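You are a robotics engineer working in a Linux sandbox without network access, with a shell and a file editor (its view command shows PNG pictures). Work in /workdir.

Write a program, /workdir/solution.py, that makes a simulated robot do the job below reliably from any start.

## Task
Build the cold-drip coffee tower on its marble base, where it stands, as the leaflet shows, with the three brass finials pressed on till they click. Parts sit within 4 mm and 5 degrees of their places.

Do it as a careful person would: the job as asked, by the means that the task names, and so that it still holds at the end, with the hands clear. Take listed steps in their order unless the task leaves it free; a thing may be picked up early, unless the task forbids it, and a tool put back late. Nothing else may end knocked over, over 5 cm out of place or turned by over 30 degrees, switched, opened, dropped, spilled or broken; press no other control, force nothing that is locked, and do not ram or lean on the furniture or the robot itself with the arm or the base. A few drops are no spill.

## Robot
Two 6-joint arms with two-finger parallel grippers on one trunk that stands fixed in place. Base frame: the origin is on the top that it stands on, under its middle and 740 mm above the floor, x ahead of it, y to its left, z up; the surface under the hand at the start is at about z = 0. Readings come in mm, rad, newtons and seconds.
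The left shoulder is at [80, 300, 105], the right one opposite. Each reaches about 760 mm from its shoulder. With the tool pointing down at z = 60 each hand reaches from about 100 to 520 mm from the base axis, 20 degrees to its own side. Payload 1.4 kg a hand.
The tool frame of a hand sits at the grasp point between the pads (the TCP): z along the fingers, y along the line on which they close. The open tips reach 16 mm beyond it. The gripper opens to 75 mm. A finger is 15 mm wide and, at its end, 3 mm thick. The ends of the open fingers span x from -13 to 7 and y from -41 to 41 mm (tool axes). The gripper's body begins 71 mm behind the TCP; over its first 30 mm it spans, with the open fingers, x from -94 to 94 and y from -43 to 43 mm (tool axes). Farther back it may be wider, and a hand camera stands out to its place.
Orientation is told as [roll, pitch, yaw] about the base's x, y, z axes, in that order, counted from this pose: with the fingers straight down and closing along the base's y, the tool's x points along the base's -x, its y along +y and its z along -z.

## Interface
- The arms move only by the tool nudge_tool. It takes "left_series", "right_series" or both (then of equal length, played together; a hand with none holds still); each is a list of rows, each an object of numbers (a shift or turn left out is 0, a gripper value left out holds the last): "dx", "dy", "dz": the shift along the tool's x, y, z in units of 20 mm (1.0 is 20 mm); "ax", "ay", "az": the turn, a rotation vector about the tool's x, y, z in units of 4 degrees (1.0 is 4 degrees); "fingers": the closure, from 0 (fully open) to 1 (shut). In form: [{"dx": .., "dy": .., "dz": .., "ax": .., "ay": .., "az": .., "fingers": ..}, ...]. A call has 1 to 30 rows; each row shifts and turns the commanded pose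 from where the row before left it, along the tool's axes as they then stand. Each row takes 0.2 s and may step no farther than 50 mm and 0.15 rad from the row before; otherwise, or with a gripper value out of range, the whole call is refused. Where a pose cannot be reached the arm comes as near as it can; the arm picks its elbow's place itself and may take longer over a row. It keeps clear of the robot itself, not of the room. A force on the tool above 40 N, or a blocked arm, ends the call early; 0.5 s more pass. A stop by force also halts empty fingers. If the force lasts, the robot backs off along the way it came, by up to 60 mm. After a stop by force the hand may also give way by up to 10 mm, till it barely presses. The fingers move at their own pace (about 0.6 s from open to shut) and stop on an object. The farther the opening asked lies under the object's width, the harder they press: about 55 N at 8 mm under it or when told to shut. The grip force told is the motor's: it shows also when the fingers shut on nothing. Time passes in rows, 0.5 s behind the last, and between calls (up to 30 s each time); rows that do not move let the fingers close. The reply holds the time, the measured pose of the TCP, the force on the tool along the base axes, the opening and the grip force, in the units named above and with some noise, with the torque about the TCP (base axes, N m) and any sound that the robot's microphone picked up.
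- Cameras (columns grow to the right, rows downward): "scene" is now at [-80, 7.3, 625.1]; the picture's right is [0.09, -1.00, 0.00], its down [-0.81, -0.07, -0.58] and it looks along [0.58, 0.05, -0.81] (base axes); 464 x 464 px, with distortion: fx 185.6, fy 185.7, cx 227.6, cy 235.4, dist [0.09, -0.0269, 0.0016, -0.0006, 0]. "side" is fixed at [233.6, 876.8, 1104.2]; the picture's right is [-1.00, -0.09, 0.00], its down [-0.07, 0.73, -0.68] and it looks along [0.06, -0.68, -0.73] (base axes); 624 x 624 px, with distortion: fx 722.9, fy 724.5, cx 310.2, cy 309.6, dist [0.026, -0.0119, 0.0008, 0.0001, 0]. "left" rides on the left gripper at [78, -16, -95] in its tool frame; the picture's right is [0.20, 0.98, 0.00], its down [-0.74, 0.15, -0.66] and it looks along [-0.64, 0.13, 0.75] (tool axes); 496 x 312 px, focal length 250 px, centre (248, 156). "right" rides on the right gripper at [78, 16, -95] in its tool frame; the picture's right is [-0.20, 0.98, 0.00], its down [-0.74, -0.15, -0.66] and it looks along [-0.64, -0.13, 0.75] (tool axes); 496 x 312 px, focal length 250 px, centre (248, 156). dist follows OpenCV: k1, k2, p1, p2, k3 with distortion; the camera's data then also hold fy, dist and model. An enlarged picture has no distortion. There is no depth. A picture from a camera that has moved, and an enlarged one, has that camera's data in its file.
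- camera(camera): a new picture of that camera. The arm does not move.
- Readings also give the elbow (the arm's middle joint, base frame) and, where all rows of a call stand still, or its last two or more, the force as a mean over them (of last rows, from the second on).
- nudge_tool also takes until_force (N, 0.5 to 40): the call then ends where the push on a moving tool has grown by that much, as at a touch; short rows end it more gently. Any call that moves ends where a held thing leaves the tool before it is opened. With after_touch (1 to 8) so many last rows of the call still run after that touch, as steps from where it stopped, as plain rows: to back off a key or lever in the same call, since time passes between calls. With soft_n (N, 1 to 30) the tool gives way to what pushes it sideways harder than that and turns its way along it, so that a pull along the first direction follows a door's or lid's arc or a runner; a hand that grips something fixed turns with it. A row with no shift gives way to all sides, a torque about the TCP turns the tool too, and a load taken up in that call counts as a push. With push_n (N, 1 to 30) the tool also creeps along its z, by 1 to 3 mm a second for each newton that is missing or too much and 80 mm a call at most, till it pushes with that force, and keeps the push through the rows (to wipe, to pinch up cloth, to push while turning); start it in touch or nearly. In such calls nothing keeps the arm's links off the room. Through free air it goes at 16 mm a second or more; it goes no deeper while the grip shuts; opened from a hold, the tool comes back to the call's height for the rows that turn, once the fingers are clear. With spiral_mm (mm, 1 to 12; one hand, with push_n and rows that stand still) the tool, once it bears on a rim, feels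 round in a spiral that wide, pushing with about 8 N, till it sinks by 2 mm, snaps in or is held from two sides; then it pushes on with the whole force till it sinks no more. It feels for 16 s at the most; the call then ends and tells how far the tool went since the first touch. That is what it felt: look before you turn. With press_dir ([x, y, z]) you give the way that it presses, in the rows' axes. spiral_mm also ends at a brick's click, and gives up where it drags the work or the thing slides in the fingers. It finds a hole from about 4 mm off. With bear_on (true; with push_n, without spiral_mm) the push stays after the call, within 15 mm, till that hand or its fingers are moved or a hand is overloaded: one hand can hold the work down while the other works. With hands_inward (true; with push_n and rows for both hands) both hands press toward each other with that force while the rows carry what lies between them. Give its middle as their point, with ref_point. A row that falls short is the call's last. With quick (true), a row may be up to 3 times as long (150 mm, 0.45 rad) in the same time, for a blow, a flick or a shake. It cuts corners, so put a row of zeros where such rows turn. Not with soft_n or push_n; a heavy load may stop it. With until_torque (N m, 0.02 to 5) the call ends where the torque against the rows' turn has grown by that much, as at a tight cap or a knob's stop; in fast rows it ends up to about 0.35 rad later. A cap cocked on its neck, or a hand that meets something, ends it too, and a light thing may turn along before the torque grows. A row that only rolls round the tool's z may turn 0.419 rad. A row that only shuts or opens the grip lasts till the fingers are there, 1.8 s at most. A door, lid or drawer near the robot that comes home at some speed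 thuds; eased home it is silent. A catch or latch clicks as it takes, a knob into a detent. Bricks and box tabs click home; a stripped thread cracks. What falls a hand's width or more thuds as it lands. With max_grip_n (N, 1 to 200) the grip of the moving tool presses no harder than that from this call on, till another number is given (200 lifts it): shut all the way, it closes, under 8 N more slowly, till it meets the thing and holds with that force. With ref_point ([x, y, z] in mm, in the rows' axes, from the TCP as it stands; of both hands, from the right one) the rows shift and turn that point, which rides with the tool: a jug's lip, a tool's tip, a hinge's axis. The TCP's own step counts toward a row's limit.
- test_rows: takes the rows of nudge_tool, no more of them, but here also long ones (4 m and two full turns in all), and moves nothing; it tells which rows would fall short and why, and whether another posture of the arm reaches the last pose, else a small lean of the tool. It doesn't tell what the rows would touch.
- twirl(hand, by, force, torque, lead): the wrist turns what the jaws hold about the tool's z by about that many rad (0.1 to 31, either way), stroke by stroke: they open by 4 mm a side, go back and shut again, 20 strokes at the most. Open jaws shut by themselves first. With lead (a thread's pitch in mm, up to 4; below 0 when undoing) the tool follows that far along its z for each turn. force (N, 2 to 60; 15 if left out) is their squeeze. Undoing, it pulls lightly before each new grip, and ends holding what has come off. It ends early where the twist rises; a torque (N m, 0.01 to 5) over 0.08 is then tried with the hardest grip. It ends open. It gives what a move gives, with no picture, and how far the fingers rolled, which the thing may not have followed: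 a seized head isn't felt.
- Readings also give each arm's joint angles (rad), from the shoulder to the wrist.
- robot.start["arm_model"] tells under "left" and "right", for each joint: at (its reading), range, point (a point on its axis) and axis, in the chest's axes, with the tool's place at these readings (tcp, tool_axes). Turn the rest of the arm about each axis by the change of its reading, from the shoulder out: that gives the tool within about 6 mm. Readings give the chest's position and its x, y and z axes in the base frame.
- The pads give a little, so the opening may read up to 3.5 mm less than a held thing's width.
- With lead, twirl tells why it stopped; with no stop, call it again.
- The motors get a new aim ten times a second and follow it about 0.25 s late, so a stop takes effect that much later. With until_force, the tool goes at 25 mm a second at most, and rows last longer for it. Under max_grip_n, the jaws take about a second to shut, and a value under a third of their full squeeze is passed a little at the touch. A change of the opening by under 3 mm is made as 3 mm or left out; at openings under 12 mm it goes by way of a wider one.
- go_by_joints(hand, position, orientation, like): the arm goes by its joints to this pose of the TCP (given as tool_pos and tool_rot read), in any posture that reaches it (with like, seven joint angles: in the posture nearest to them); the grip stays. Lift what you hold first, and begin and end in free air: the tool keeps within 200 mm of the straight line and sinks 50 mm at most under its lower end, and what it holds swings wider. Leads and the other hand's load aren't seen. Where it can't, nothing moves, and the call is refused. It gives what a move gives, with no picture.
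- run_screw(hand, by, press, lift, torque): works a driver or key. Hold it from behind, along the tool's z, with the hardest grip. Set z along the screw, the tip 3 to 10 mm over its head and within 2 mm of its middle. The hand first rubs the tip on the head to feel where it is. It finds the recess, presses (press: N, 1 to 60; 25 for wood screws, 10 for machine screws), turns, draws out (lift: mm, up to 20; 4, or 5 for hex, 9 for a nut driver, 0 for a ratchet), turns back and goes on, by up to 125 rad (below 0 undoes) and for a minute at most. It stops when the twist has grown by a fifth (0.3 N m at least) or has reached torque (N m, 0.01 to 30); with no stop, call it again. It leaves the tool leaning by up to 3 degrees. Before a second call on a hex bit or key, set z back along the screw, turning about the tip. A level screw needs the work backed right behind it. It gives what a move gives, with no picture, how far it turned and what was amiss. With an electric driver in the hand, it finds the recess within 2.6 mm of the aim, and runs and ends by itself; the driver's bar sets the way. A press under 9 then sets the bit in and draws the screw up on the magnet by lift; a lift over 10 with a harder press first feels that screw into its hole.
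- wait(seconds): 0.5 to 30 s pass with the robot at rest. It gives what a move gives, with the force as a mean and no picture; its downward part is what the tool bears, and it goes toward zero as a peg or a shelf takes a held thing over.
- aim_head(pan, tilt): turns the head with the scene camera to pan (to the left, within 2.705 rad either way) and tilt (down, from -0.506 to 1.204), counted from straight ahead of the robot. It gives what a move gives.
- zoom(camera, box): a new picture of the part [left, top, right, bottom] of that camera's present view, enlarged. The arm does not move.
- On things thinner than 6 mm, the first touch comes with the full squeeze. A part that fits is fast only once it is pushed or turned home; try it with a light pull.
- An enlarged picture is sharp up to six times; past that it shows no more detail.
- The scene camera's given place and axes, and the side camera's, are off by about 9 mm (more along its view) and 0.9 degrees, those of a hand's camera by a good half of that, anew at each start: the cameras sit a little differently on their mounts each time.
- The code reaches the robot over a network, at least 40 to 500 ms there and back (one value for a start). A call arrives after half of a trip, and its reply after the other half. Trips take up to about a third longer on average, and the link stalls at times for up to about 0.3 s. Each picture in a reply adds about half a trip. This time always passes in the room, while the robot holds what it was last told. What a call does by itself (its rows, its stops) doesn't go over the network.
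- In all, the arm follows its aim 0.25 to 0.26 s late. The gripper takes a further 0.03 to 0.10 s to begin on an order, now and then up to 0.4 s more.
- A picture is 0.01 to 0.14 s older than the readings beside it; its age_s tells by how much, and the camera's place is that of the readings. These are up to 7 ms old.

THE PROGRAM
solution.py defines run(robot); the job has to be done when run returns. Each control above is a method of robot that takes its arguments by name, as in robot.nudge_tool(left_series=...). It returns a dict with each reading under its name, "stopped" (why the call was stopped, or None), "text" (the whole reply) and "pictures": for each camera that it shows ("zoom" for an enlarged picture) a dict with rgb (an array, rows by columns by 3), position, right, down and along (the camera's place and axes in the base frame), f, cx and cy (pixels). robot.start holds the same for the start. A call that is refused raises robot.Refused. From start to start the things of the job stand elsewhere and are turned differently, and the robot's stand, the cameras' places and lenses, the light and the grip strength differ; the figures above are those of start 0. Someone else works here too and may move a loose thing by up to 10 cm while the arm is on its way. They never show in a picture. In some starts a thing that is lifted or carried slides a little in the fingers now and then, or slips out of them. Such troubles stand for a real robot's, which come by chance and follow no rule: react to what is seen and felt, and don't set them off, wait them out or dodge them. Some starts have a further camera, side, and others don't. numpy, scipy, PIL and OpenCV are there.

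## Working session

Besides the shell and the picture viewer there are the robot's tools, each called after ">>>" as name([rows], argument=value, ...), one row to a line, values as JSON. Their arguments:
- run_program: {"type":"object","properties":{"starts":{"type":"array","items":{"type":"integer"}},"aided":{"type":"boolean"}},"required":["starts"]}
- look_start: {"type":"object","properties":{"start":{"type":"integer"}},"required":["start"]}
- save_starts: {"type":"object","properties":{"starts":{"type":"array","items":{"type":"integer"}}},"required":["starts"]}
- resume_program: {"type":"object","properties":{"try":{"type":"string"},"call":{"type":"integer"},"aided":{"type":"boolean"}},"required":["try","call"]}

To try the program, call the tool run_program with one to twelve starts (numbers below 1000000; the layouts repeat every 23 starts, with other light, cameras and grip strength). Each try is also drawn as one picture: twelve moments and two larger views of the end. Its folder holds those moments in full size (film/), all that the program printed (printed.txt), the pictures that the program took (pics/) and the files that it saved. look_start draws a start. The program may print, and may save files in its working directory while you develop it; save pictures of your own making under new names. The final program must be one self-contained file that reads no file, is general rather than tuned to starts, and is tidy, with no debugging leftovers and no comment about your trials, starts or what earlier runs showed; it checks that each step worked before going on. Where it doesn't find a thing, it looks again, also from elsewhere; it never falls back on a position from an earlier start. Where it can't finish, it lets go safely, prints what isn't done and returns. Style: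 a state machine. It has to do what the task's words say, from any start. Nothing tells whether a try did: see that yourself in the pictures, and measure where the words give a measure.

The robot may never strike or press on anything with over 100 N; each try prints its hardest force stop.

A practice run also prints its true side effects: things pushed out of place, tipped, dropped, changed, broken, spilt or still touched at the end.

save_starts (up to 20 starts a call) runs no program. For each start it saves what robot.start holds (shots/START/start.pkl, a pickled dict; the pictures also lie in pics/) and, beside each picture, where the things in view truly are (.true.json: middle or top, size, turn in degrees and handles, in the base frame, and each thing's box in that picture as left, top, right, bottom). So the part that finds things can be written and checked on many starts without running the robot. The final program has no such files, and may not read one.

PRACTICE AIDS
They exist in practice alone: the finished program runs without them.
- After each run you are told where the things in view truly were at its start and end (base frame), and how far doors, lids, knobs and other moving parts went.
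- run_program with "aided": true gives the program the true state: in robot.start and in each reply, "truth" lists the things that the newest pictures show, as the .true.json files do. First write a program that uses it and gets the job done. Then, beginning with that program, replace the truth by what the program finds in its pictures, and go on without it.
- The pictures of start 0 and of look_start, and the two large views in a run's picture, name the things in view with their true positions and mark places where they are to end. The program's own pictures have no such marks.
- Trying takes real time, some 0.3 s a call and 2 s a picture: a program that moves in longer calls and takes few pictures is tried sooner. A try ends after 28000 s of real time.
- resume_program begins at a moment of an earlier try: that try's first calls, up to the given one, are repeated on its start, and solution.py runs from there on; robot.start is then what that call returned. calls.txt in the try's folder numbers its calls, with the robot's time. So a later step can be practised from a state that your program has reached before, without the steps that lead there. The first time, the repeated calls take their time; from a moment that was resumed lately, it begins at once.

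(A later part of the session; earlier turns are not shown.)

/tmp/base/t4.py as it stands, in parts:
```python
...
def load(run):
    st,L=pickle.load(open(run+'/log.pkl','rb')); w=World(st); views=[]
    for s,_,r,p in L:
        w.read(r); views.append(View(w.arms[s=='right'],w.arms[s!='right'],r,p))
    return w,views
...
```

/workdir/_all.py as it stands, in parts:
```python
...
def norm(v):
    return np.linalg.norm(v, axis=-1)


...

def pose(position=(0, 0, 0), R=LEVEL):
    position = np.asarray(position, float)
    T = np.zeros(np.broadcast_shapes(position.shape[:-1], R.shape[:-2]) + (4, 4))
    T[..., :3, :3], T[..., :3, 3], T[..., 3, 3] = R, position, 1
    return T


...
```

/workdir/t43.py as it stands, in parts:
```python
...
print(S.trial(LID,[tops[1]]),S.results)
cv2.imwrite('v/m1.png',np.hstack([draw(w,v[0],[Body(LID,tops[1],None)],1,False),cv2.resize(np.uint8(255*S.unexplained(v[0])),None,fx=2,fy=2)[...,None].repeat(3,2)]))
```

>>> run_program(starts=[213,195,196,197,198,199,200,201,202,203,204,205])

```text
start 213: the program ran to its end; ended at 1403 s after 806 calls; force stops 0; side effects: none; picture: runs/032_start213/film.png
truly, at the start (base frame, mm): long post middle [308.0, 142.0, 79.0], turned -90.0 degrees; short post middle [308.0, -142.0, 71.0], turned -90.0 degrees; long post middle [362.0, 142.0, 79.0], turned -90.0 degrees; short post middle [362.0, -142.0, 71.0], turned -90.0 degrees; long post middle [416.0, 142.0, 79.0], turned -90.0 degrees; short post middle [416.0, -142.0, 71.0], turned -90.0 degrees; round shelf middle [360.0, 272.0, 25.0], turned -90.0 degrees; round shelf middle [357.0, -273.0, 25.0], turned -91.0 degrees; carafe middle [508.0, 160.0, 54.0], turned -90.0 degrees; brew cup middle [508.0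, 255.0, 59.0], turned -90.0 degrees; water tank middle [479.0, -265.0, 36.0], turned -16.0 degrees; filter disc middle [504.0, 365.0, 32.0], turned 6.0 degrees; drip screen middle [508.0, -338.0, 19.0], turned -90.0 degrees; tank lid middle [574.0, -236.0, 21.0], turned 169.0 degrees; brass finial middle [301.0, 56.0, 21.0], turned 90.0 degrees; brass finial middle [250.0, 24.0, 11.0], turned 39.0 degrees
truly, at the end (base frame, mm): long post middle [492.0, 0.0, 99.0], turned -90.0 degrees; short post middle [492.0, 0.0, 221.0], turned -74.0 degrees; long post middle [399.0, -54.0, 99.0], turned -90.0 degrees; short post middle [399.0, 54.0, 221.0], turned -89.0 degrees; long post middle [399.0, 53.0, 99.0], turned -105.0 degrees; short post middle [400.0, -54.0, 221.0], turned -60.0 degrees; round shelf middle [430.0, -1.0, 153.0], turned -90.0 degrees; round shelf middle [430.0, 0.0, 268.0], turned -90.0 degrees; carafe middle [431.0, -1.0, 74.0], turned -57.0 degrees; water tank middle [429.0, 0.0, 295.0], turned 167.0 degrees; filter disc middle [429.0, -2.0, 186.0], turned -38.0 degrees; drip screen middle [429.0, -1.0, 222.0], turned 0.0 degrees; tank lid middle [429.0, 0.0, 359.0], turned -163.0 degrees; brass finial middle [399.0, 54.0, 286.0], turned 105.0 degrees; brass finial middle [400.0, -54.0, 286.0], turned 165.0 degrees; brass finial middle [492.0, 0.0, 286.0], turned -101.0 degrees
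lid: the right hand was stopped
lid: the part has slipped out of the fingers
The tower is built.

start 195: the program ran to its end; ended at 1919 s after 930 calls; force stops 0; side effects: none; picture: runs/032_start195/film.png
truly, at the start (base frame, mm): long post middle [308.0, 142.0, 79.0], turned -90.0 degrees; short post middle [308.0, -142.0, 71.0], turned -90.0 degrees; long post middle [362.0, 142.0, 79.0], turned -90.0 degrees; short post middle [362.0, -142.0, 71.0], turned -90.0 degrees; long post middle [416.0, 142.0, 79.0], turned -90.0 degrees; short post middle [416.0, -142.0, 71.0], turned -90.0 degrees; round shelf middle [360.0, 272.0, 25.0], turned -90.0 degrees; round shelf middle [360.0, -272.0, 25.0], turned -90.0 degrees; carafe middle [508.0, 160.0, 54.0], turned -90.0 degrees; brew cup middle [508.0, 255.0, 59.0], turned -90.0 degrees; water tank middle [508.0, -160.0, 68.0], turned -90.0 degrees; filter disc middle [483.0, 357.0, 32.0], turned -6.0 degrees; drip screen middle [518.0, -329.0, 19.0], turned 171.0 degrees; tank lid middle [638.0, -249.0, 17.0], turned 84.0 degrees; brass finial middle [234.0, -21.0, 11.0], turned -87.0 degrees; brass finial middle [230.0, 159.0, 11.0], turned -72.0 degrees
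truly, at the end (base frame, mm): long post middle [492.0, 0.0, 99.0], turned -74.0 degrees; short post middle [399.0, -53.0, 221.0], turned -81.0 degrees; long post middle [399.0, -54.0, 99.0], turned -75.0 degrees; short post middle [492.0, 0.0, 221.0], turned -61.0 degrees; long post middle [399.0, 53.0, 99.0], turned -105.0 degrees; short post middle [399.0, 53.0, 221.0], turned -74.0 degrees; round shelf middle [430.0, 0.0, 153.0], turned -90.0 degrees; round shelf middle [430.0, 0.0, 268.0], turned -90.0 degrees; carafe middle [429.0, -1.0, 74.0], turned -68.0 degrees; brew cup middle [430.0, -1.0, 171.0], turned -120.0 degrees; water tank middle [429.0, 1.0, 295.0], turned -58.0 degrees; filter disc middle [431.0, 0.0, 186.0], turned -52.0 degrees; drip screen middle [430.0, 0.0, 222.0], turned -97.0 degrees; tank lid middle [429.0, 1.0, 359.0], turned 112.0 degrees; brass finial middle [492.0, 0.0, 286.0], turned -104.0 degrees; brass finial middle [399.0, -53.0, 286.0], turned -119.0 degrees
carafe: the part is not in its place
short post 1: the left arm was stopped on its way
short post 1: the part has slipped out of the fingers
upper shelf: the part does not go into its place
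The tower is built.

start 196: the program ran to its end; ended at 1589 s after 803 calls; force stops 0; side effects: none; picture: runs/032_start196/film.png
truly, at the start (base frame, mm): long post middle [308.0, 142.0, 79.0], turned -90.0 degrees; short post middle [308.0, -142.0, 71.0], turned -90.0 degrees; long post middle [362.0, 142.0, 79.0], turned -90.0 degrees; short post middle [362.0, -142.0, 71.0], turned -90.0 degrees; long post middle [416.0, 142.0, 79.0], turned -90.0 degrees; short post middle [416.0, -142.0, 71.0], turned -90.0 degrees; round shelf middle [360.0, 272.0, 25.0], turned -90.0 degrees; round shelf middle [360.0, -272.0, 25.0], turned -90.0 degrees; carafe middle [508.0, 160.0, 54.0], turned -90.0 degrees; brew cup middle [508.0, 255.0, 59.0], turned -90.0 degrees; water tank middle [508.0, -160.0, 68.0], turned -90.0 degrees; filter disc middle [538.0, 334.0, 32.0], turned -123.0 degrees; drip screen middle [508.0, -338.0, 19.0], turned -90.0 degrees; tank lid middle [634.0, -235.0, 17.0], turned 174.0 degrees; brass finial middle [236.0, 44.0, 11.0], turned -99.0 degrees; brass finial middle [243.0, 95.0, 11.0], turned 133.0 degrees
truly, at the end (base frame, mm): long post middle [492.0, 0.0, 99.0], turned -89.0 degrees; short post middle [492.0, 0.0, 221.0], turned -74.0 degrees; long post middle [399.0, -54.0, 99.0], turned -89.0 degrees; short post middle [399.0, 53.0, 221.0], turned -89.0 degrees; short post middle [398.0, -54.0, 221.0], turned -61.0 degrees; round shelf middle [430.0, 0.0, 153.0], turned -90.0 degrees; round shelf middle [429.0, -1.0, 268.0], turned -90.0 degrees; carafe middle [429.0, -1.0, 74.0], turned -62.0 degrees; water tank middle [429.0, 0.0, 295.0], turned -60.0 degrees; drip screen middle [430.0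, 0.0, 222.0], turned 14.0 degrees; tank lid middle [428.0, 0.0, 359.0], turned -157.0 degrees; brass finial middle [492.0, 0.0, 286.0], turned -103.0 degrees; brass finial middle [399.0, 53.0, 286.0], turned 119.0 degrees; brass finial middle [398.0, -54.0, 286.0], turned -104.0 degrees; marble base middle [430.0, 0.0, 24.0], turned -90.0 degrees; medium drying board middle [420.0, 0.0, 23.0], turned -90.0 degrees
finial 1: the part does not go into its place
The tower is built.

start 197: the program ran to its end; ended at 1500 s after 892 calls; force stops 0; side effects: none; picture: runs/032_start197/film.png
truly, at the start (base frame, mm): long post middle [308.0, 192.0, 79.0], turned -90.0 degrees; short post middle [308.0, -92.0, 71.0], turned -90.0 degrees; long post middle [362.0, 192.0, 79.0], turned -90.0 degrees; short post middle [362.0, -92.0, 71.0], turned -90.0 degrees; long post middle [416.0, 192.0, 79.0], turned -90.0 degrees; short post middle [416.0, -92.0, 71.0], turned -90.0 degrees; round shelf middle [360.0, 322.0, 25.0], turned -90.0 degrees; round shelf middle [360.0, -222.0, 25.0], turned -90.0 degrees; carafe middle [508.0, 210.0, 54.0], turned -90.0 degrees; brew cup middle [508.0, 305.0, 59.0], turned -90.0 degrees; water tank middle [508.0, -110.0, 68.0], turned -90.0 degrees; filter disc middle [498.0, 412.0, 32.0], turned 72.0 degrees; drip screen middle [508.0, -288.0, 19.0], turned -90.0 degrees; tank lid middle [627.0, -211.0, 17.0], turned 12.0 degrees; brass finial middle [223.0, 226.0, 11.0], turned -63.0 degrees; brass finial middle [241.0, 167.0, 11.0], turned -21.0 degrees
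truly, at the end (base frame, mm): long post middle [492.0, 50.0, 99.0], turned -105.0 degrees; short post middle [492.0, 50.0, 221.0], turned -76.0 degrees; long post middle [399.0, -4.0, 99.0], turned -89.0 degrees; short post middle [398.0, 104.0, 221.0], turned -75.0 degrees; long post middle [399.0, 104.0, 99.0], turned -107.0 degrees; round shelf middle [430.0, 50.0, 153.0], turned -90.0 degrees; round shelf middle [429.0, 50.0, 268.0], turned -90.0 degrees; carafe middle [430.0, 48.0, 74.0], turned -60.0 degrees; brew cup middle [429.0, 49.0, 171.0], turned -120.0 degrees; water tank middle [429.0, 50.0, 295.0], turned -59.0 degrees; filter disc middle [429.0, 49.0, 186.0], turned 27.0 degrees; drip screen middle [429.0, 49.0, 222.0], turned 15.0 degrees; tank lid middle [428.0, 51.0, 359.0], turned 12.0 degrees; brass finial middle [400.0, -4.0, 286.0], turned 124.0 degrees; brass finial middle [398.0, 104.0, 286.0], turned -152.0 degrees; brass finial middle [492.0, 50.0, 286.0], turned 117.0 degrees
The tower is built.

start 198: the program ran to its end; ended at 1262 s after 782 calls; force stops 0; side effects: none; picture: runs/032_start198/film.png
truly, at the start (base frame, mm): long post middle [308.0, 142.0, 79.0], turned -90.0 degrees; short post middle [308.0, -142.0, 71.0], turned -90.0 degrees; long post middle [362.0, 142.0, 79.0], turned -90.0 degrees; short post middle [362.0, -142.0, 71.0], turned -90.0 degrees; long post middle [416.0, 142.0, 79.0], turned -90.0 degrees; short post middle [416.0, -142.0, 71.0], turned -90.0 degrees; round shelf middle [360.0, 272.0, 25.0], turned -90.0 degrees; round shelf middle [360.0, -272.0, 25.0], turned -90.0 degrees; carafe middle [508.0, 160.0, 54.0], turned -90.0 degrees; brew cup middle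 [508.0, 255.0, 59.0], turned -90.0 degrees; water tank middle [508.0, -160.0, 68.0], turned -90.0 degrees; filter disc middle [508.0, 338.0, 32.0], turned -90.0 degrees; drip screen middle [499.0, -298.0, 19.0], turned 0.0 degrees; tank lid middle [628.0, -233.0, 17.0], turned -88.0 degrees; brass finial middle [252.0, 62.0, 11.0], turned -59.0 degrees; brass finial middle [230.0, 219.0, 11.0], turned -157.0 degrees
truly, at the end (base frame, mm): long post middle [492.0, 0.0, 99.0], turned -90.0 degrees; short post middle [492.0, 0.0, 221.0], turned -75.0 degrees; long post middle [399.0, -54.0, 99.0], turned -105.0 degrees; short post middle [399.0, 53.0, 221.0], turned -104.0 degrees; long post middle [399.0, 53.0, 99.0], turned -105.0 degrees; short post middle [399.0, -54.0, 221.0], turned -76.0 degrees; round shelf middle [430.0, -1.0, 268.0], turned -90.0 degrees; round shelf middle [430.0, 0.0, 153.0], turned -90.0 degrees; carafe middle [430.0, -2.0, 74.0], turned -62.0 degrees; brew cup middle [429.0, -1.0, 171.0], turned -133.0 degrees; water tank middle [429.0, -1.0, 295.0], turned -61.0 degrees; filter disc middle [428.0, -2.0, 186.0], turned -135.0 degrees; drip screen middle [429.0, -2.0, 222.0], turned 45.0 degrees; tank lid middle [428.0, -1.0, 359.0], turned -59.0 degrees; brass finial middle [399.0, -54.0, 286.0], turned -107.0 degrees; brass finial middle [492.0, 0.0, 286.0], turned 102.0 degrees
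The tower is built.

start 199: the program ran to its end; ended at 1448 s after 865 calls; force stops 0; side effects: none; picture: runs/032_start199/film.png
truly, at the start (base frame, mm): long post middle [308.0, 192.0, 79.0], turned -90.0 degrees; short post middle [308.0, -92.0, 71.0], turned -90.0 degrees; long post middle [362.0, 192.0, 79.0], turned -90.0 degrees; short post middle [362.0, -92.0, 71.0], turned -90.0 degrees; long post middle [416.0, 192.0, 79.0], turned -90.0 degrees; short post middle [416.0, -92.0, 71.0], turned -90.0 degrees; round shelf middle [360.0, 322.0, 25.0], turned -90.0 degrees; round shelf middle [360.0, -222.0, 25.0], turned -90.0 degrees; carafe middle [512.0, 192.0, 54.0], turned 165.0 degrees; brew cup middle [508.0, 305.0, 59.0], turned -90.0 degrees; water tank middle [508.0, -110.0, 68.0], turned -90.0 degrees; filter disc middle [530.0, 417.0, 32.0], turned -163.0 degrees; drip screen middle [489.0, -282.0, 19.0], turned 10.0 degrees; tank lid middle [550.0, -195.0, 25.0], turned -105.0 degrees; brass finial middle [231.0, 278.0, 11.0], turned 129.0 degrees; brass finial middle [267.0, 165.0, 13.0], turned 135.0 degrees
truly, at the end (base frame, mm): long post middle [492.0, 50.0, 99.0], turned -105.0 degrees; short post middle [492.0, 50.0, 221.0], turned -92.0 degrees; long post middle [399.0, -4.0, 99.0], turned -90.0 degrees; short post middle [399.0, 103.0, 221.0], turned -91.0 degrees; long post middle [399.0, 104.0, 99.0], turned -91.0 degrees; short post middle [399.0, -4.0, 221.0], turned -60.0 degrees; round shelf middle [430.0, 49.0, 153.0], turned -90.0 degrees; round shelf middle [430.0, 49.0, 268.0], turned -90.0 degrees; carafe middle [430.0, 48.0, 74.0], turned -164.0 degrees; brew cup middle [430.0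, 48.0, 171.0], turned -121.0 degrees; water tank middle [430.0, 50.0, 295.0], turned -60.0 degrees; filter disc middle [430.0, 48.0, 186.0], turned 152.0 degrees; drip screen middle [430.0, 48.0, 222.0], turned 114.0 degrees; tank lid middle [430.0, 50.0, 359.0], turned -119.0 degrees; brass finial middle [492.0, 50.0, 286.0], turned 101.0 degrees; brass finial middle [399.0, -4.0, 286.0], turned -79.0 degrees
The tower is built.

start 200: the program ran to its end; ended at 1363 s after 812 calls; force stops 0; side effects: none; picture: runs/032_start200/film.png
truly, at the start (base frame, mm): long post middle [308.0, 142.0, 79.0], turned -90.0 degrees; short post middle [308.0, -142.0, 71.0], turned -90.0 degrees; long post middle [362.0, 142.0, 79.0], turned -90.0 degrees; short post middle [362.0, -142.0, 71.0], turned -90.0 degrees; long post middle [416.0, 142.0, 79.0], turned -90.0 degrees; short post middle [416.0, -142.0, 71.0], turned -90.0 degrees; round shelf middle [360.0, 272.0, 25.0], turned -90.0 degrees; round shelf middle [360.0, -272.0, 25.0], turned -90.0 degrees; carafe middle [508.0, 160.0, 54.0], turned -90.0 degrees; brew cup middle [508.0, 255.0, 59.0], turned -90.0 degrees; water tank middle [508.0, -160.0, 68.0], turned -90.0 degrees; filter disc middle [554.0, 328.0, 32.0], turned -116.0 degrees; drip screen middle [508.0, -338.0, 19.0], turned -90.0 degrees; tank lid middle [550.0, -252.0, 25.0], turned 125.0 degrees; brass finial middle [242.0, 118.0, 11.0], turned 113.0 degrees; brass finial middle [241.0, 44.0, 11.0], turned -4.0 degrees
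truly, at the end (base frame, mm): long post middle [492.0, 0.0, 99.0], turned -90.0 degrees; short post middle [492.0, 0.0, 221.0], turned -74.0 degrees; long post middle [399.0, -54.0, 99.0], turned -74.0 degrees; short post middle [399.0, 53.0, 221.0], turned -88.0 degrees; long post middle [399.0, 53.0, 99.0], turned -106.0 degrees; short post middle [398.0, -54.0, 221.0], turned -59.0 degrees; round shelf middle [429.0, -1.0, 268.0], turned -90.0 degrees; round shelf middle [429.0, 0.0, 153.0], turned -90.0 degrees; carafe middle [429.0, -1.0, 74.0], turned -61.0 degrees; brew cup middle [429.0, -1.0, 171.0], turned -137.0 degrees; water tank middle [429.0, 0.0, 295.0], turned -73.0 degrees; filter disc middle [429.0, -2.0, 186.0], turned -146.0 degrees; drip screen middle [429.0, -1.0, 222.0], turned 15.0 degrees; tank lid middle [429.0, 0.0, 359.0], turned 153.0 degrees; brass finial middle [399.0, 53.0, 286.0], turned 93.0 degrees; brass finial middle [398.0, -54.0, 286.0], turned -110.0 degrees
The tower is built.

start 201: the program ran to its end; ended at 1579 s after 819 calls; force stops 0; side effects: none; picture: runs/032_start201/film.png
truly, at the start (base frame, mm): long post middle [308.0, 142.0, 79.0], turned -90.0 degrees; short post middle [308.0, -142.0, 71.0], turned -90.0 degrees; long post middle [362.0, 142.0, 79.0], turned -90.0 degrees; short post middle [362.0, -142.0, 71.0], turned -90.0 degrees; long post middle [416.0, 142.0, 79.0], turned -90.0 degrees; short post middle [416.0, -142.0, 71.0], turned -90.0 degrees; round shelf middle [360.0, 272.0, 25.0], turned -90.0 degrees; round shelf middle [360.0, -272.0, 25.0], turned -90.0 degrees; carafe middle [508.0, 160.0, 54.0], turned -90.0 degrees; brew cup middle [508.0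, 255.0, 59.0], turned -90.0 degrees; water tank middle [508.0, -160.0, 68.0], turned -90.0 degrees; filter disc middle [489.0, 363.0, 32.0], turned -155.0 degrees; drip screen middle [508.0, -338.0, 19.0], turned -90.0 degrees; tank lid middle [604.0, -275.0, 17.0], turned 81.0 degrees; brass finial middle [270.0, 140.0, 11.0], turned 162.0 degrees; brass finial middle [240.0, 61.0, 11.0], turned 9.0 degrees
truly, at the end (base frame, mm): long post middle [492.0, 0.0, 99.0], turned -91.0 degrees; short post middle [492.0, 0.0, 221.0], turned -73.0 degrees; long post middle [399.0, -54.0, 99.0], turned -91.0 degrees; short post middle [398.0, 54.0, 221.0], turned -92.0 degrees; long post middle [399.0, 54.0, 99.0], turned -105.0 degrees; short post middle [399.0, -54.0, 221.0], turned -60.0 degrees; round shelf middle [430.0, 0.0, 153.0], turned -90.0 degrees; round shelf middle [429.0, 0.0, 268.0], turned -90.0 degrees; carafe middle [430.0, -2.0, 74.0], turned -62.0 degrees; brew cup middle [430.0, -1.0, 171.0], turned -134.0 degrees; water tank middle [428.0, -1.0, 295.0], turned -59.0 degrees; filter disc middle [429.0, -2.0, 186.0], turned 160.0 degrees; drip screen middle [429.0, 0.0, 222.0], turned 15.0 degrees; tank lid middle [427.0, -1.0, 359.0], turned 111.0 degrees; brass finial middle [398.0, 54.0, 286.0], turned 99.0 degrees; brass finial middle [492.0, 0.0, 286.0], turned 104.0 degrees
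The tower is built.

start 202: the program ran to its end; ended at 1735 s after 939 calls; force stops 0; side effects: none; picture: runs/032_start202/film.png
truly, at the start (base frame, mm): long post middle [258.0, 242.0, 79.0], turned -90.0 degrees; short post middle [258.0, -42.0, 71.0], turned -90.0 degrees; long post middle [324.0, 234.0, 79.0], turned -89.0 degrees; short post middle [312.0, -42.0, 71.0], turned -90.0 degrees; long post middle [366.0, 242.0, 79.0], turned -90.0 degrees; short post middle [366.0, -42.0, 71.0], turned -90.0 degrees; round shelf middle [310.0, 372.0, 25.0], turned -90.0 degrees; round shelf middle [310.0, -172.0, 25.0], turned -90.0 degrees; carafe middle [458.0, 260.0, 54.0], turned -90.0 degrees; brew cup middle [458.0, 355.0, 59.0], turned -90.0 degrees; water tank middle [458.0, -60.0, 68.0], turned -90.0 degrees; filter disc middle [472.0, 456.0, 32.0], turned -124.0 degrees; drip screen middle [456.0, -182.0, 19.0], turned -178.0 degrees; tank lid middle [580.0, -151.0, 17.0], turned 132.0 degrees; brass finial middle [180.0, 208.0, 11.0], turned -153.0 degrees; brass finial middle [185.0, 168.0, 11.0], turned 17.0 degrees
truly, at the end (base frame, mm): long post middle [349.0, 46.0, 99.0], turned -150.0 degrees; short post middle [441.0, 100.0, 221.0], turned -75.0 degrees; long post middle [442.0, 100.0, 99.0], turned -118.0 degrees; short post middle [349.0, 154.0, 221.0], turned -90.0 degrees; long post middle [349.0, 154.0, 99.0], turned -105.0 degrees; short post middle [349.0, 46.0, 221.0], turned -59.0 degrees; round shelf middle [380.0, 100.0, 153.0], turned -90.0 degrees; round shelf middle [379.0, 99.0, 268.0], turned -90.0 degrees; carafe middle [380.0, 100.0, 74.0], turned -89.0 degrees; brew cup middle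 [381.0, 99.0, 171.0], turned -133.0 degrees; water tank middle [378.0, 100.0, 295.0], turned -60.0 degrees; filter disc middle [380.0, 99.0, 186.0], turned -169.0 degrees; tank lid middle [379.0, 99.0, 359.0], turned 150.0 degrees; brass finial middle [349.0, 154.0, 286.0], turned 152.0 degrees; brass finial middle [349.0, 45.0, 286.0], turned -41.0 degrees; brass finial middle [441.0, 100.0, 286.0], turned -93.0 degrees
finial 1: the left arm was stopped on its way
finial 1: the part has slipped out of the fingers
lid: the part is not where it was
The tower is built.

start 203: the program ran to its end; ended at 1513 s after 796 calls; force stops 0; side effects: none; picture: runs/032_start203/film.png
truly, at the start (base frame, mm): long post middle [308.0, 142.0, 79.0], turned -90.0 degrees; short post middle [308.0, -142.0, 71.0], turned -90.0 degrees; long post middle [362.0, 142.0, 79.0], turned -90.0 degrees; short post middle [362.0, -142.0, 71.0], turned -90.0 degrees; long post middle [416.0, 142.0, 79.0], turned -90.0 degrees; short post middle [416.0, -142.0, 71.0], turned -90.0 degrees; round shelf middle [360.0, 272.0, 25.0], turned -90.0 degrees; round shelf middle [360.0, -272.0, 25.0], turned -90.0 degrees; carafe middle [508.0, 160.0, 54.0], turned -90.0 degrees; brew cup middle [508.0, 255.0, 59.0], turned -90.0 degrees; water tank middle [508.0, -160.0, 68.0], turned -90.0 degrees; filter disc middle [485.0, 379.0, 30.0], turned 81.0 degrees; drip screen middle [508.0, -338.0, 19.0], turned -90.0 degrees; tank lid middle [538.0, -241.0, 25.0], turned 64.0 degrees; brass finial middle [224.0, 158.0, 11.0], turned -40.0 degrees; brass finial middle [227.0, 81.0, 11.0], turned 64.0 degrees
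truly, at the end (base frame, mm): long post middle [492.0, 0.0, 99.0], turned -89.0 degrees; short post middle [492.0, 0.0, 221.0], turned -76.0 degrees; long post middle [399.0, -54.0, 99.0], turned -90.0 degrees; short post middle [399.0, 53.0, 221.0], turned -89.0 degrees; long post middle [399.0, 53.0, 99.0], turned -105.0 degrees; short post middle [399.0, -54.0, 221.0], turned -75.0 degrees; round shelf middle [429.0, -1.0, 268.0], turned -90.0 degrees; round shelf middle [430.0, 0.0, 153.0], turned -90.0 degrees; carafe middle [428.0, 0.0, 74.0], turned -60.0 degrees; brew cup middle [429.0, -1.0, 171.0], turned -124.0 degrees; water tank middle [429.0, 0.0, 295.0], turned -60.0 degrees; tank lid middle [428.0, 0.0, 359.0], turned 125.0 degrees; brass finial middle [399.0, -54.0, 286.0], turned -104.0 degrees; brass finial middle [492.0, 0.0, 286.0], turned 102.0 degrees; brass finial middle [399.0, 53.0, 286.0], turned -170.0 degrees; marble base middle [430.0, 0.0, 24.0], turned -90.0 degrees
The tower is built.

start 204: the program ran to its end; ended at 1351 s after 798 calls; force stops 0; side effects: none; picture: runs/032_start204/film.png
truly, at the start (base frame, mm): long post middle [308.0, 142.0, 79.0], turned -90.0 degrees; short post middle [308.0, -142.0, 71.0], turned -90.0 degrees; long post middle [362.0, 142.0, 79.0], turned -90.0 degrees; short post middle [362.0, -142.0, 71.0], turned -90.0 degrees; long post middle [416.0, 142.0, 79.0], turned -90.0 degrees; short post middle [416.0, -142.0, 71.0], turned -90.0 degrees; round shelf middle [360.0, 272.0, 25.0], turned -90.0 degrees; round shelf middle [360.0, -272.0, 25.0], turned -90.0 degrees; carafe middle [508.0, 160.0, 54.0], turned -90.0 degrees; brew cup middle [508.0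, 255.0, 59.0], turned -90.0 degrees; water tank middle [508.0, -160.0, 68.0], turned -90.0 degrees; filter disc middle [534.0, 339.0, 32.0], turned 171.0 degrees; drip screen middle [508.0, -338.0, 19.0], turned -90.0 degrees; tank lid middle [575.0, -255.0, 21.0], turned 167.0 degrees; brass finial middle [209.0, 143.0, 11.0], turned 96.0 degrees; brass finial middle [192.0, 80.0, 11.0], turned 162.0 degrees
truly, at the end (base frame, mm): long post middle [492.0, 0.0, 99.0], turned -105.0 degrees; short post middle [492.0, -1.0, 221.0], turned -76.0 degrees; long post middle [399.0, -54.0, 99.0], turned -150.0 degrees; short post middle [400.0, 53.0, 221.0], turned -88.0 degrees; long post middle [399.0, 53.0, 99.0], turned -106.0 degrees; short post middle [398.0, -54.0, 221.0], turned -60.0 degrees; round shelf middle [430.0, -1.0, 153.0], turned -90.0 degrees; round shelf middle [429.0, -1.0, 268.0], turned -90.0 degrees; carafe middle [429.0, -1.0, 74.0], turned -59.0 degrees; brew cup middle [430.0, -2.0, 171.0], turned -137.0 degrees; water tank middle [429.0, 0.0, 295.0], turned -60.0 degrees; filter disc middle [429.0, -2.0, 186.0], turned 111.0 degrees; drip screen middle [430.0, -1.0, 222.0], turned 13.0 degrees; tank lid middle [428.0, 0.0, 359.0], turned -147.0 degrees; brass finial middle [492.0, -1.0, 286.0], turned 107.0 degrees; brass finial middle [399.0, 53.0, 286.0], turned -58.0 degrees
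The tower is built.

start 205: the program ran to its end; ended at 1540 s after 834 calls; force stops 0; side effects: none; picture: runs/032_start205/film.png
truly, at the start (base frame, mm): long post middle [258.0, 242.0, 79.0], turned -90.0 degrees; short post middle [258.0, -42.0, 71.0], turned -90.0 degrees; long post middle [324.0, 234.0, 79.0], turned -89.0 degrees; short post middle [312.0, -42.0, 71.0], turned -90.0 degrees; long post middle [366.0, 242.0, 79.0], turned -90.0 degrees; short post middle [366.0, -42.0, 71.0], turned -90.0 degrees; round shelf middle [310.0, 372.0, 25.0], turned -90.0 degrees; round shelf middle [310.0, -172.0, 25.0], turned -90.0 degrees; carafe middle [458.0, 260.0, 54.0], turned -90.0 degrees; brew cup middle [511.0, 394.0, 45.0], turned -155.0 degrees; water tank middle [458.0, -60.0, 68.0], turned -90.0 degrees; filter disc middle [498.0, 486.0, 29.0], turned -147.0 degrees; drip screen middle [458.0, -238.0, 19.0], turned -90.0 degrees; tank lid middle [457.0, -149.0, 25.0], turned -90.0 degrees; brass finial middle [200.0, 225.0, 11.0], turned 30.0 degrees; brass finial middle [240.0, 124.0, 19.0], turned -41.0 degrees
truly, at the end (base frame, mm): long post middle [349.0, 46.0, 99.0], turned -134.0 degrees; short post middle [442.0, 100.0, 221.0], turned -79.0 degrees; long post middle [442.0, 100.0, 99.0], turned -119.0 degrees; short post middle [349.0, 153.0, 221.0], turned -104.0 degrees; long post middle [349.0, 153.0, 99.0], turned -105.0 degrees; short post middle [349.0, 46.0, 221.0], turned -55.0 degrees; round shelf middle [380.0, 100.0, 153.0], turned -90.0 degrees; round shelf middle [380.0, 100.0, 268.0], turned -90.0 degrees; carafe middle [381.0, 99.0, 74.0], turned -58.0 degrees; brew cup middle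 [381.0, 99.0, 171.0], turned 159.0 degrees; water tank middle [379.0, 101.0, 295.0], turned -61.0 degrees; filter disc middle [380.0, 99.0, 186.0], turned 153.0 degrees; drip screen middle [381.0, 100.0, 222.0], turned 15.0 degrees; tank lid middle [380.0, 101.0, 359.0], turned -90.0 degrees; brass finial middle [349.0, 46.0, 286.0], turned -91.0 degrees; brass finial middle [442.0, 100.0, 286.0], turned 132.0 degrees
finial 3: the left arm was stopped on its way
finial 3: the part has slipped out of the fingers
The tower is built.
```

```bash
cd /workdir; ls runs/032_start196 runs/032_start196/film; ls runs/032_start196/pics | tail -8; tail -12 runs/032_start196/calls.txt | cut -c1-150
```

```text
runs/032_start196:
calls.txt
film
film.png
pics
printed.txt
solution.py

runs/032_start196/film:
00_0s.png
01_34s.png
02_88s.png
03_127s.png
04_253s.png
05_361s.png
06_565s.png
07_787s.png
08_974s.png
09_1143s.png
10_1411s.png
11_1589s.png
855_right.json
855_right.png
856_zoom.json
856_zoom.png
861_right.json
861_right.png
862_zoom.json
862_zoom.png
792 1568.5 s nudge_tool
793 1569.9 s wait
794 1570.2 s camera
795 1571.0 s zoom
796 1573.1 s nudge_tool
797 1574.3 s nudge_tool
798 1576.8 s nudge_tool
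799 1578.2 s wait
800 1578.5 s camera
801 1579.5 s zoom
802 1584.6 s nudge_tool
803 1588.6 s nudge_tool
```

```bash
cd /workdir; cat > t86.py <<'EOF'
# for each try: the latest picture (after the upper shelf is on) that frames the cup best, and the last zoom
import glob,json,cv2,numpy as np,sys
base={213:(430,0),195:(430,0),196:(430,0),197:(430,50),198:(430,0),199:(430,50),200:(430,0),201:(430,0),202:(380,100),203:(430,0),204:(430,0),205:(380,100)}
tiles=[]
for s in map(int,sys.argv[1:]):
    js=sorted(glob.glob('runs/032_start%d/pics/*.json'%s),key=lambda f:int(f.split('/')[-1].split('_')[0])); c=np.array([*base[s],200.]); sc=[]
    for f in js[-45:]:
        d=json.load(open(f)); im=cv2.imread(f[:-5]+'.png'); h,w=im.shape[:2]; v=c-d['position']; z=v@d['along']
        if z<60: continue
        u=np.array([d['cx']+d['f']*(v@d['right'])/z,d['cy']+d['f']*(v@d['down'])/z]); r=55*d['f']/z
        m=min(u[0],w-u[0],u[1],h-u[1])/r; el=np.degrees(np.arcsin(-v[2]/np.linalg.norm(v)))
        sc.append((min(m,1)*3-abs(el-10)/30-z/500,f,u,r))
    for _,f,u,r in sorted(sc,key=lambda t:-t[0])[:3]:
        im=cv2.imread(f[:-5]+'.png'); k=150/r/1.3
        t=cv2.warpAffine((255*(im/255)**.7).astype(np.uint8),np.array([[-k,0,150+k*u[0]],[0,-k,150+k*u[1]]]),(300,300),flags=cv2.INTER_CUBIC)
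        cv2.putText(t,'%d %s'%(s,f.split('/')[-1][:-5]),(3,14),0,.5,(0,255,255),1); tiles.append(t)
cv2.imwrite('v/m1.png',np.vstack([np.hstack(tiles[i:i+6]) for i in range(0,len(tiles),6)]))
EOF
python t86.py 213 196 202 203 197 195
```

```text
(no output)
```

View /workdir/v/m1.png

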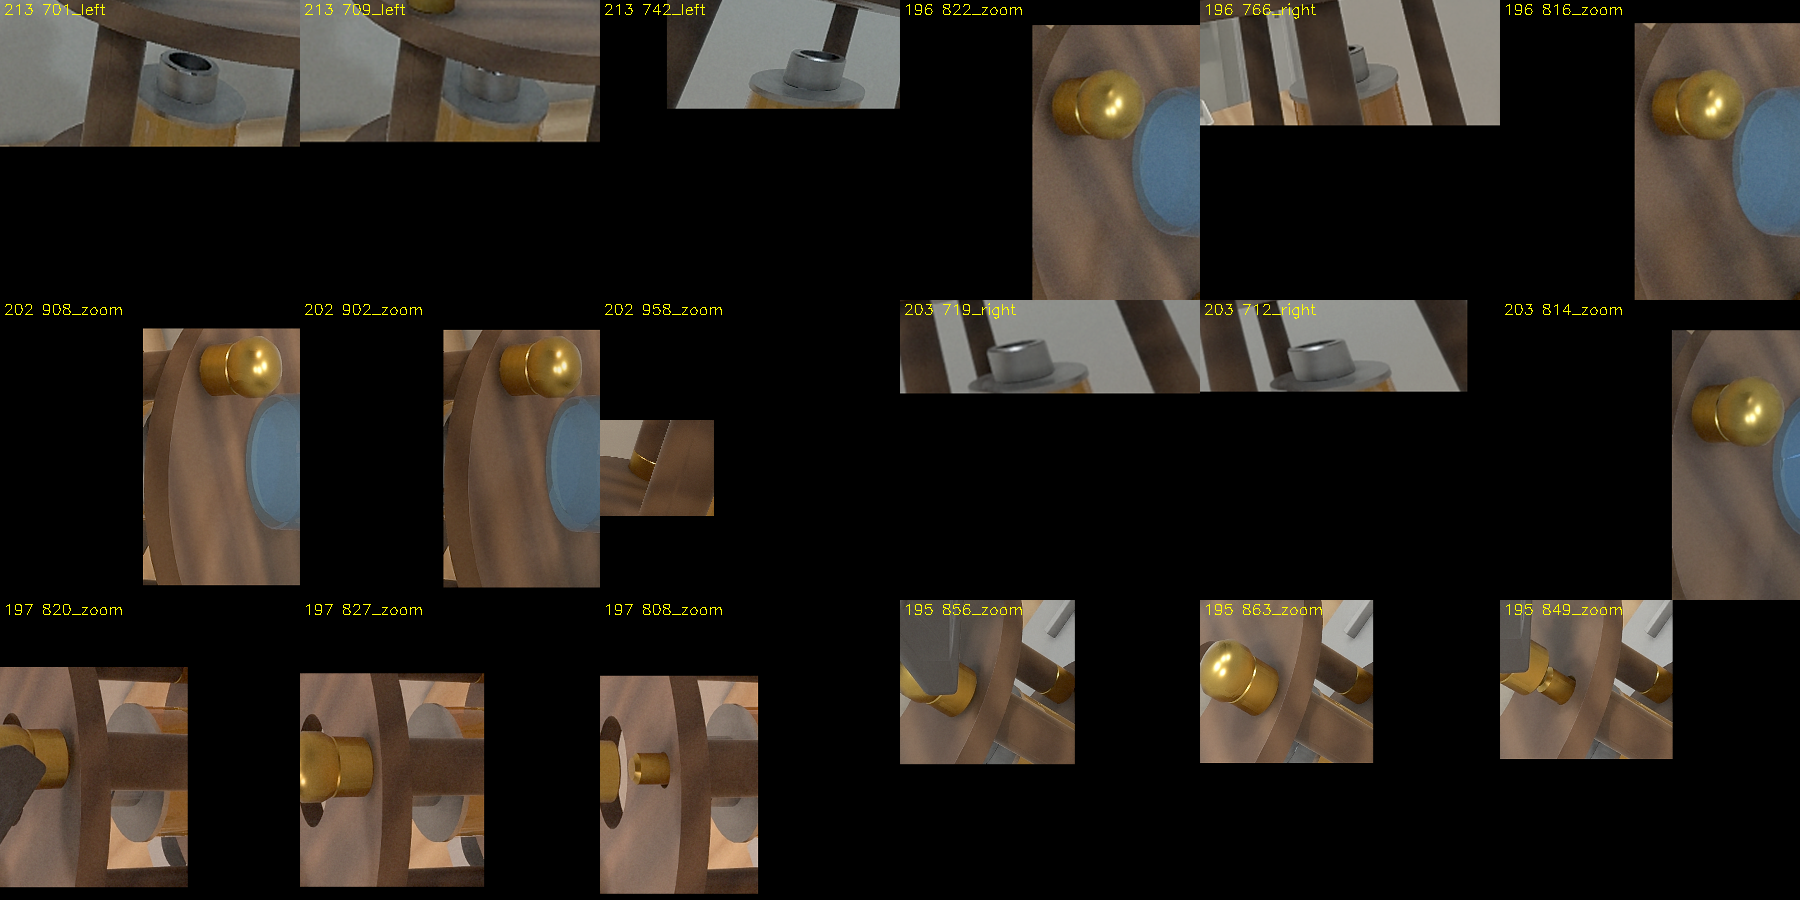

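```bash
cd /workdir && md5sum solution.py old/final_12.py && wc -l solution.py && cat t86.py && cat mont.py && ls runs | grep '^032' && for s in 196 203 202; do echo "=== $s"; cat runs/032_start$s/printed.txt | head -80; ls runs/032_start$s; ls runs/032_start$s/pics | wc -l; done
```

```text
a671d9e91658cb9c2082a5ee9fb02fd2  solution.py
a671d9e91658cb9c2082a5ee9fb02fd2  old/final_12.py
2386 solution.py
# for each try: the latest picture (after the upper shelf is on) that frames the cup best, and the last zoom
import glob,json,cv2,numpy as np,sys
base={213:(430,0),195:(430,0),196:(430,0),197:(430,50),198:(430,0),199:(430,50),200:(430,0),201:(430,0),202:(380,100),203:(430,0),204:(430,0),205:(380,100)}
tiles=[]
for s in map(int,sys.argv[1:]):
    js=sorted(glob.glob('runs/032_start%d/pics/*.json'%s),key=lambda f:int(f.split('/')[-1].split('_')[0])); c=np.array([*base[s],200.]); sc=[]
    for f in js[-45:]:
        d=json.load(open(f)); im=cv2.imread(f[:-5]+'.png'); h,w=im.shape[:2]; v=c-d['position']; z=v@d['along']
        if z<60: continue
        u=np.array([d['cx']+d['f']*(v@d['right'])/z,d['cy']+d['f']*(v@d['down'])/z]); r=55*d['f']/z
        m=min(u[0],w-u[0],u[1],h-u[1])/r; el=np.degrees(np.arcsin(-v[2]/np.linalg.norm(v)))
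        sc.append((min(m,1)*3-abs(el-10)/30-z/500,f,u,r))
    for _,f,u,r in sorted(sc,key=lambda t:-t[0])[:3]:
        im=cv2.imread(f[:-5]+'.png'); k=150/r/1.3
        t=cv2.warpAffine((255*(im/255)**.7).astype(np.uint8),np.array([[-k,0,150+k*u[0]],[0,-k,150+k*u[1]]]),(300,300),flags=cv2.INTER_CUBIC)
        cv2.putText(t,'%d %s'%(s,f.split('/')[-1][:-5]),(3,14),0,.5,(0,255,255),1); tiles.append(t)
cv2.imwrite('v/m1.png',np.vstack([np.hstack(tiles[i:i+6]) for i in range(0,len(tiles),6)]))
import sys,cv2,numpy as np
def montage(files,out,cols=3,w=600,labels=None):
    ims=[]
    for i,f in enumerate(files):
        im=cv2.imread(f) if isinstance(f,str) else f
        s=w/im.shape[1]; im=cv2.resize(im,None,fx=s,fy=s,interpolation=cv2.INTER_CUBIC if s>1 else cv2.INTER_AREA)
        lab=labels[i] if labels else (f[-32:] if isinstance(f,str) else str(i))
        cv2.putText(im,lab,(4,14),0,0.45,(0,255,255),1)
        ims.append(im)
    h=max(i.shape[0] for i in ims)
    rows=(len(ims)+cols-1)//cols
    M=np.zeros((rows*h,cols*w,3),np.uint8)
    for k,im in enumerate(ims):
        M[k//cols*h:k//cols*h+im.shape[0],k%cols*w:k%cols*w+im.shape[1]]=im[:, :w]
    cv2.imwrite(out,M)
if __name__=='__main__':
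    montage(sys.argv[4:],sys.argv[1],int(sys.argv[2]),int(sys.argv[3]))
032_start195
032_start196
032_start197
032_start198
032_start199
032_start200
032_start201
032_start202
032_start203
032_start204
032_start205
032_start213
=== 196
finial 1: the part does not go into its place
The tower is built.
calls.txt
film
film.png
pics
printed.txt
solution.py
452
=== 203
The tower is built.
calls.txt
film
film.png
pics
printed.txt
solution.py
438
=== 202
finial 1: the left arm was stopped on its way
finial 1: the part has slipped out of the fingers
lid: the part is not where it was
The tower is built.
calls.txt
film
film.png
pics
printed.txt
solution.py
510
```

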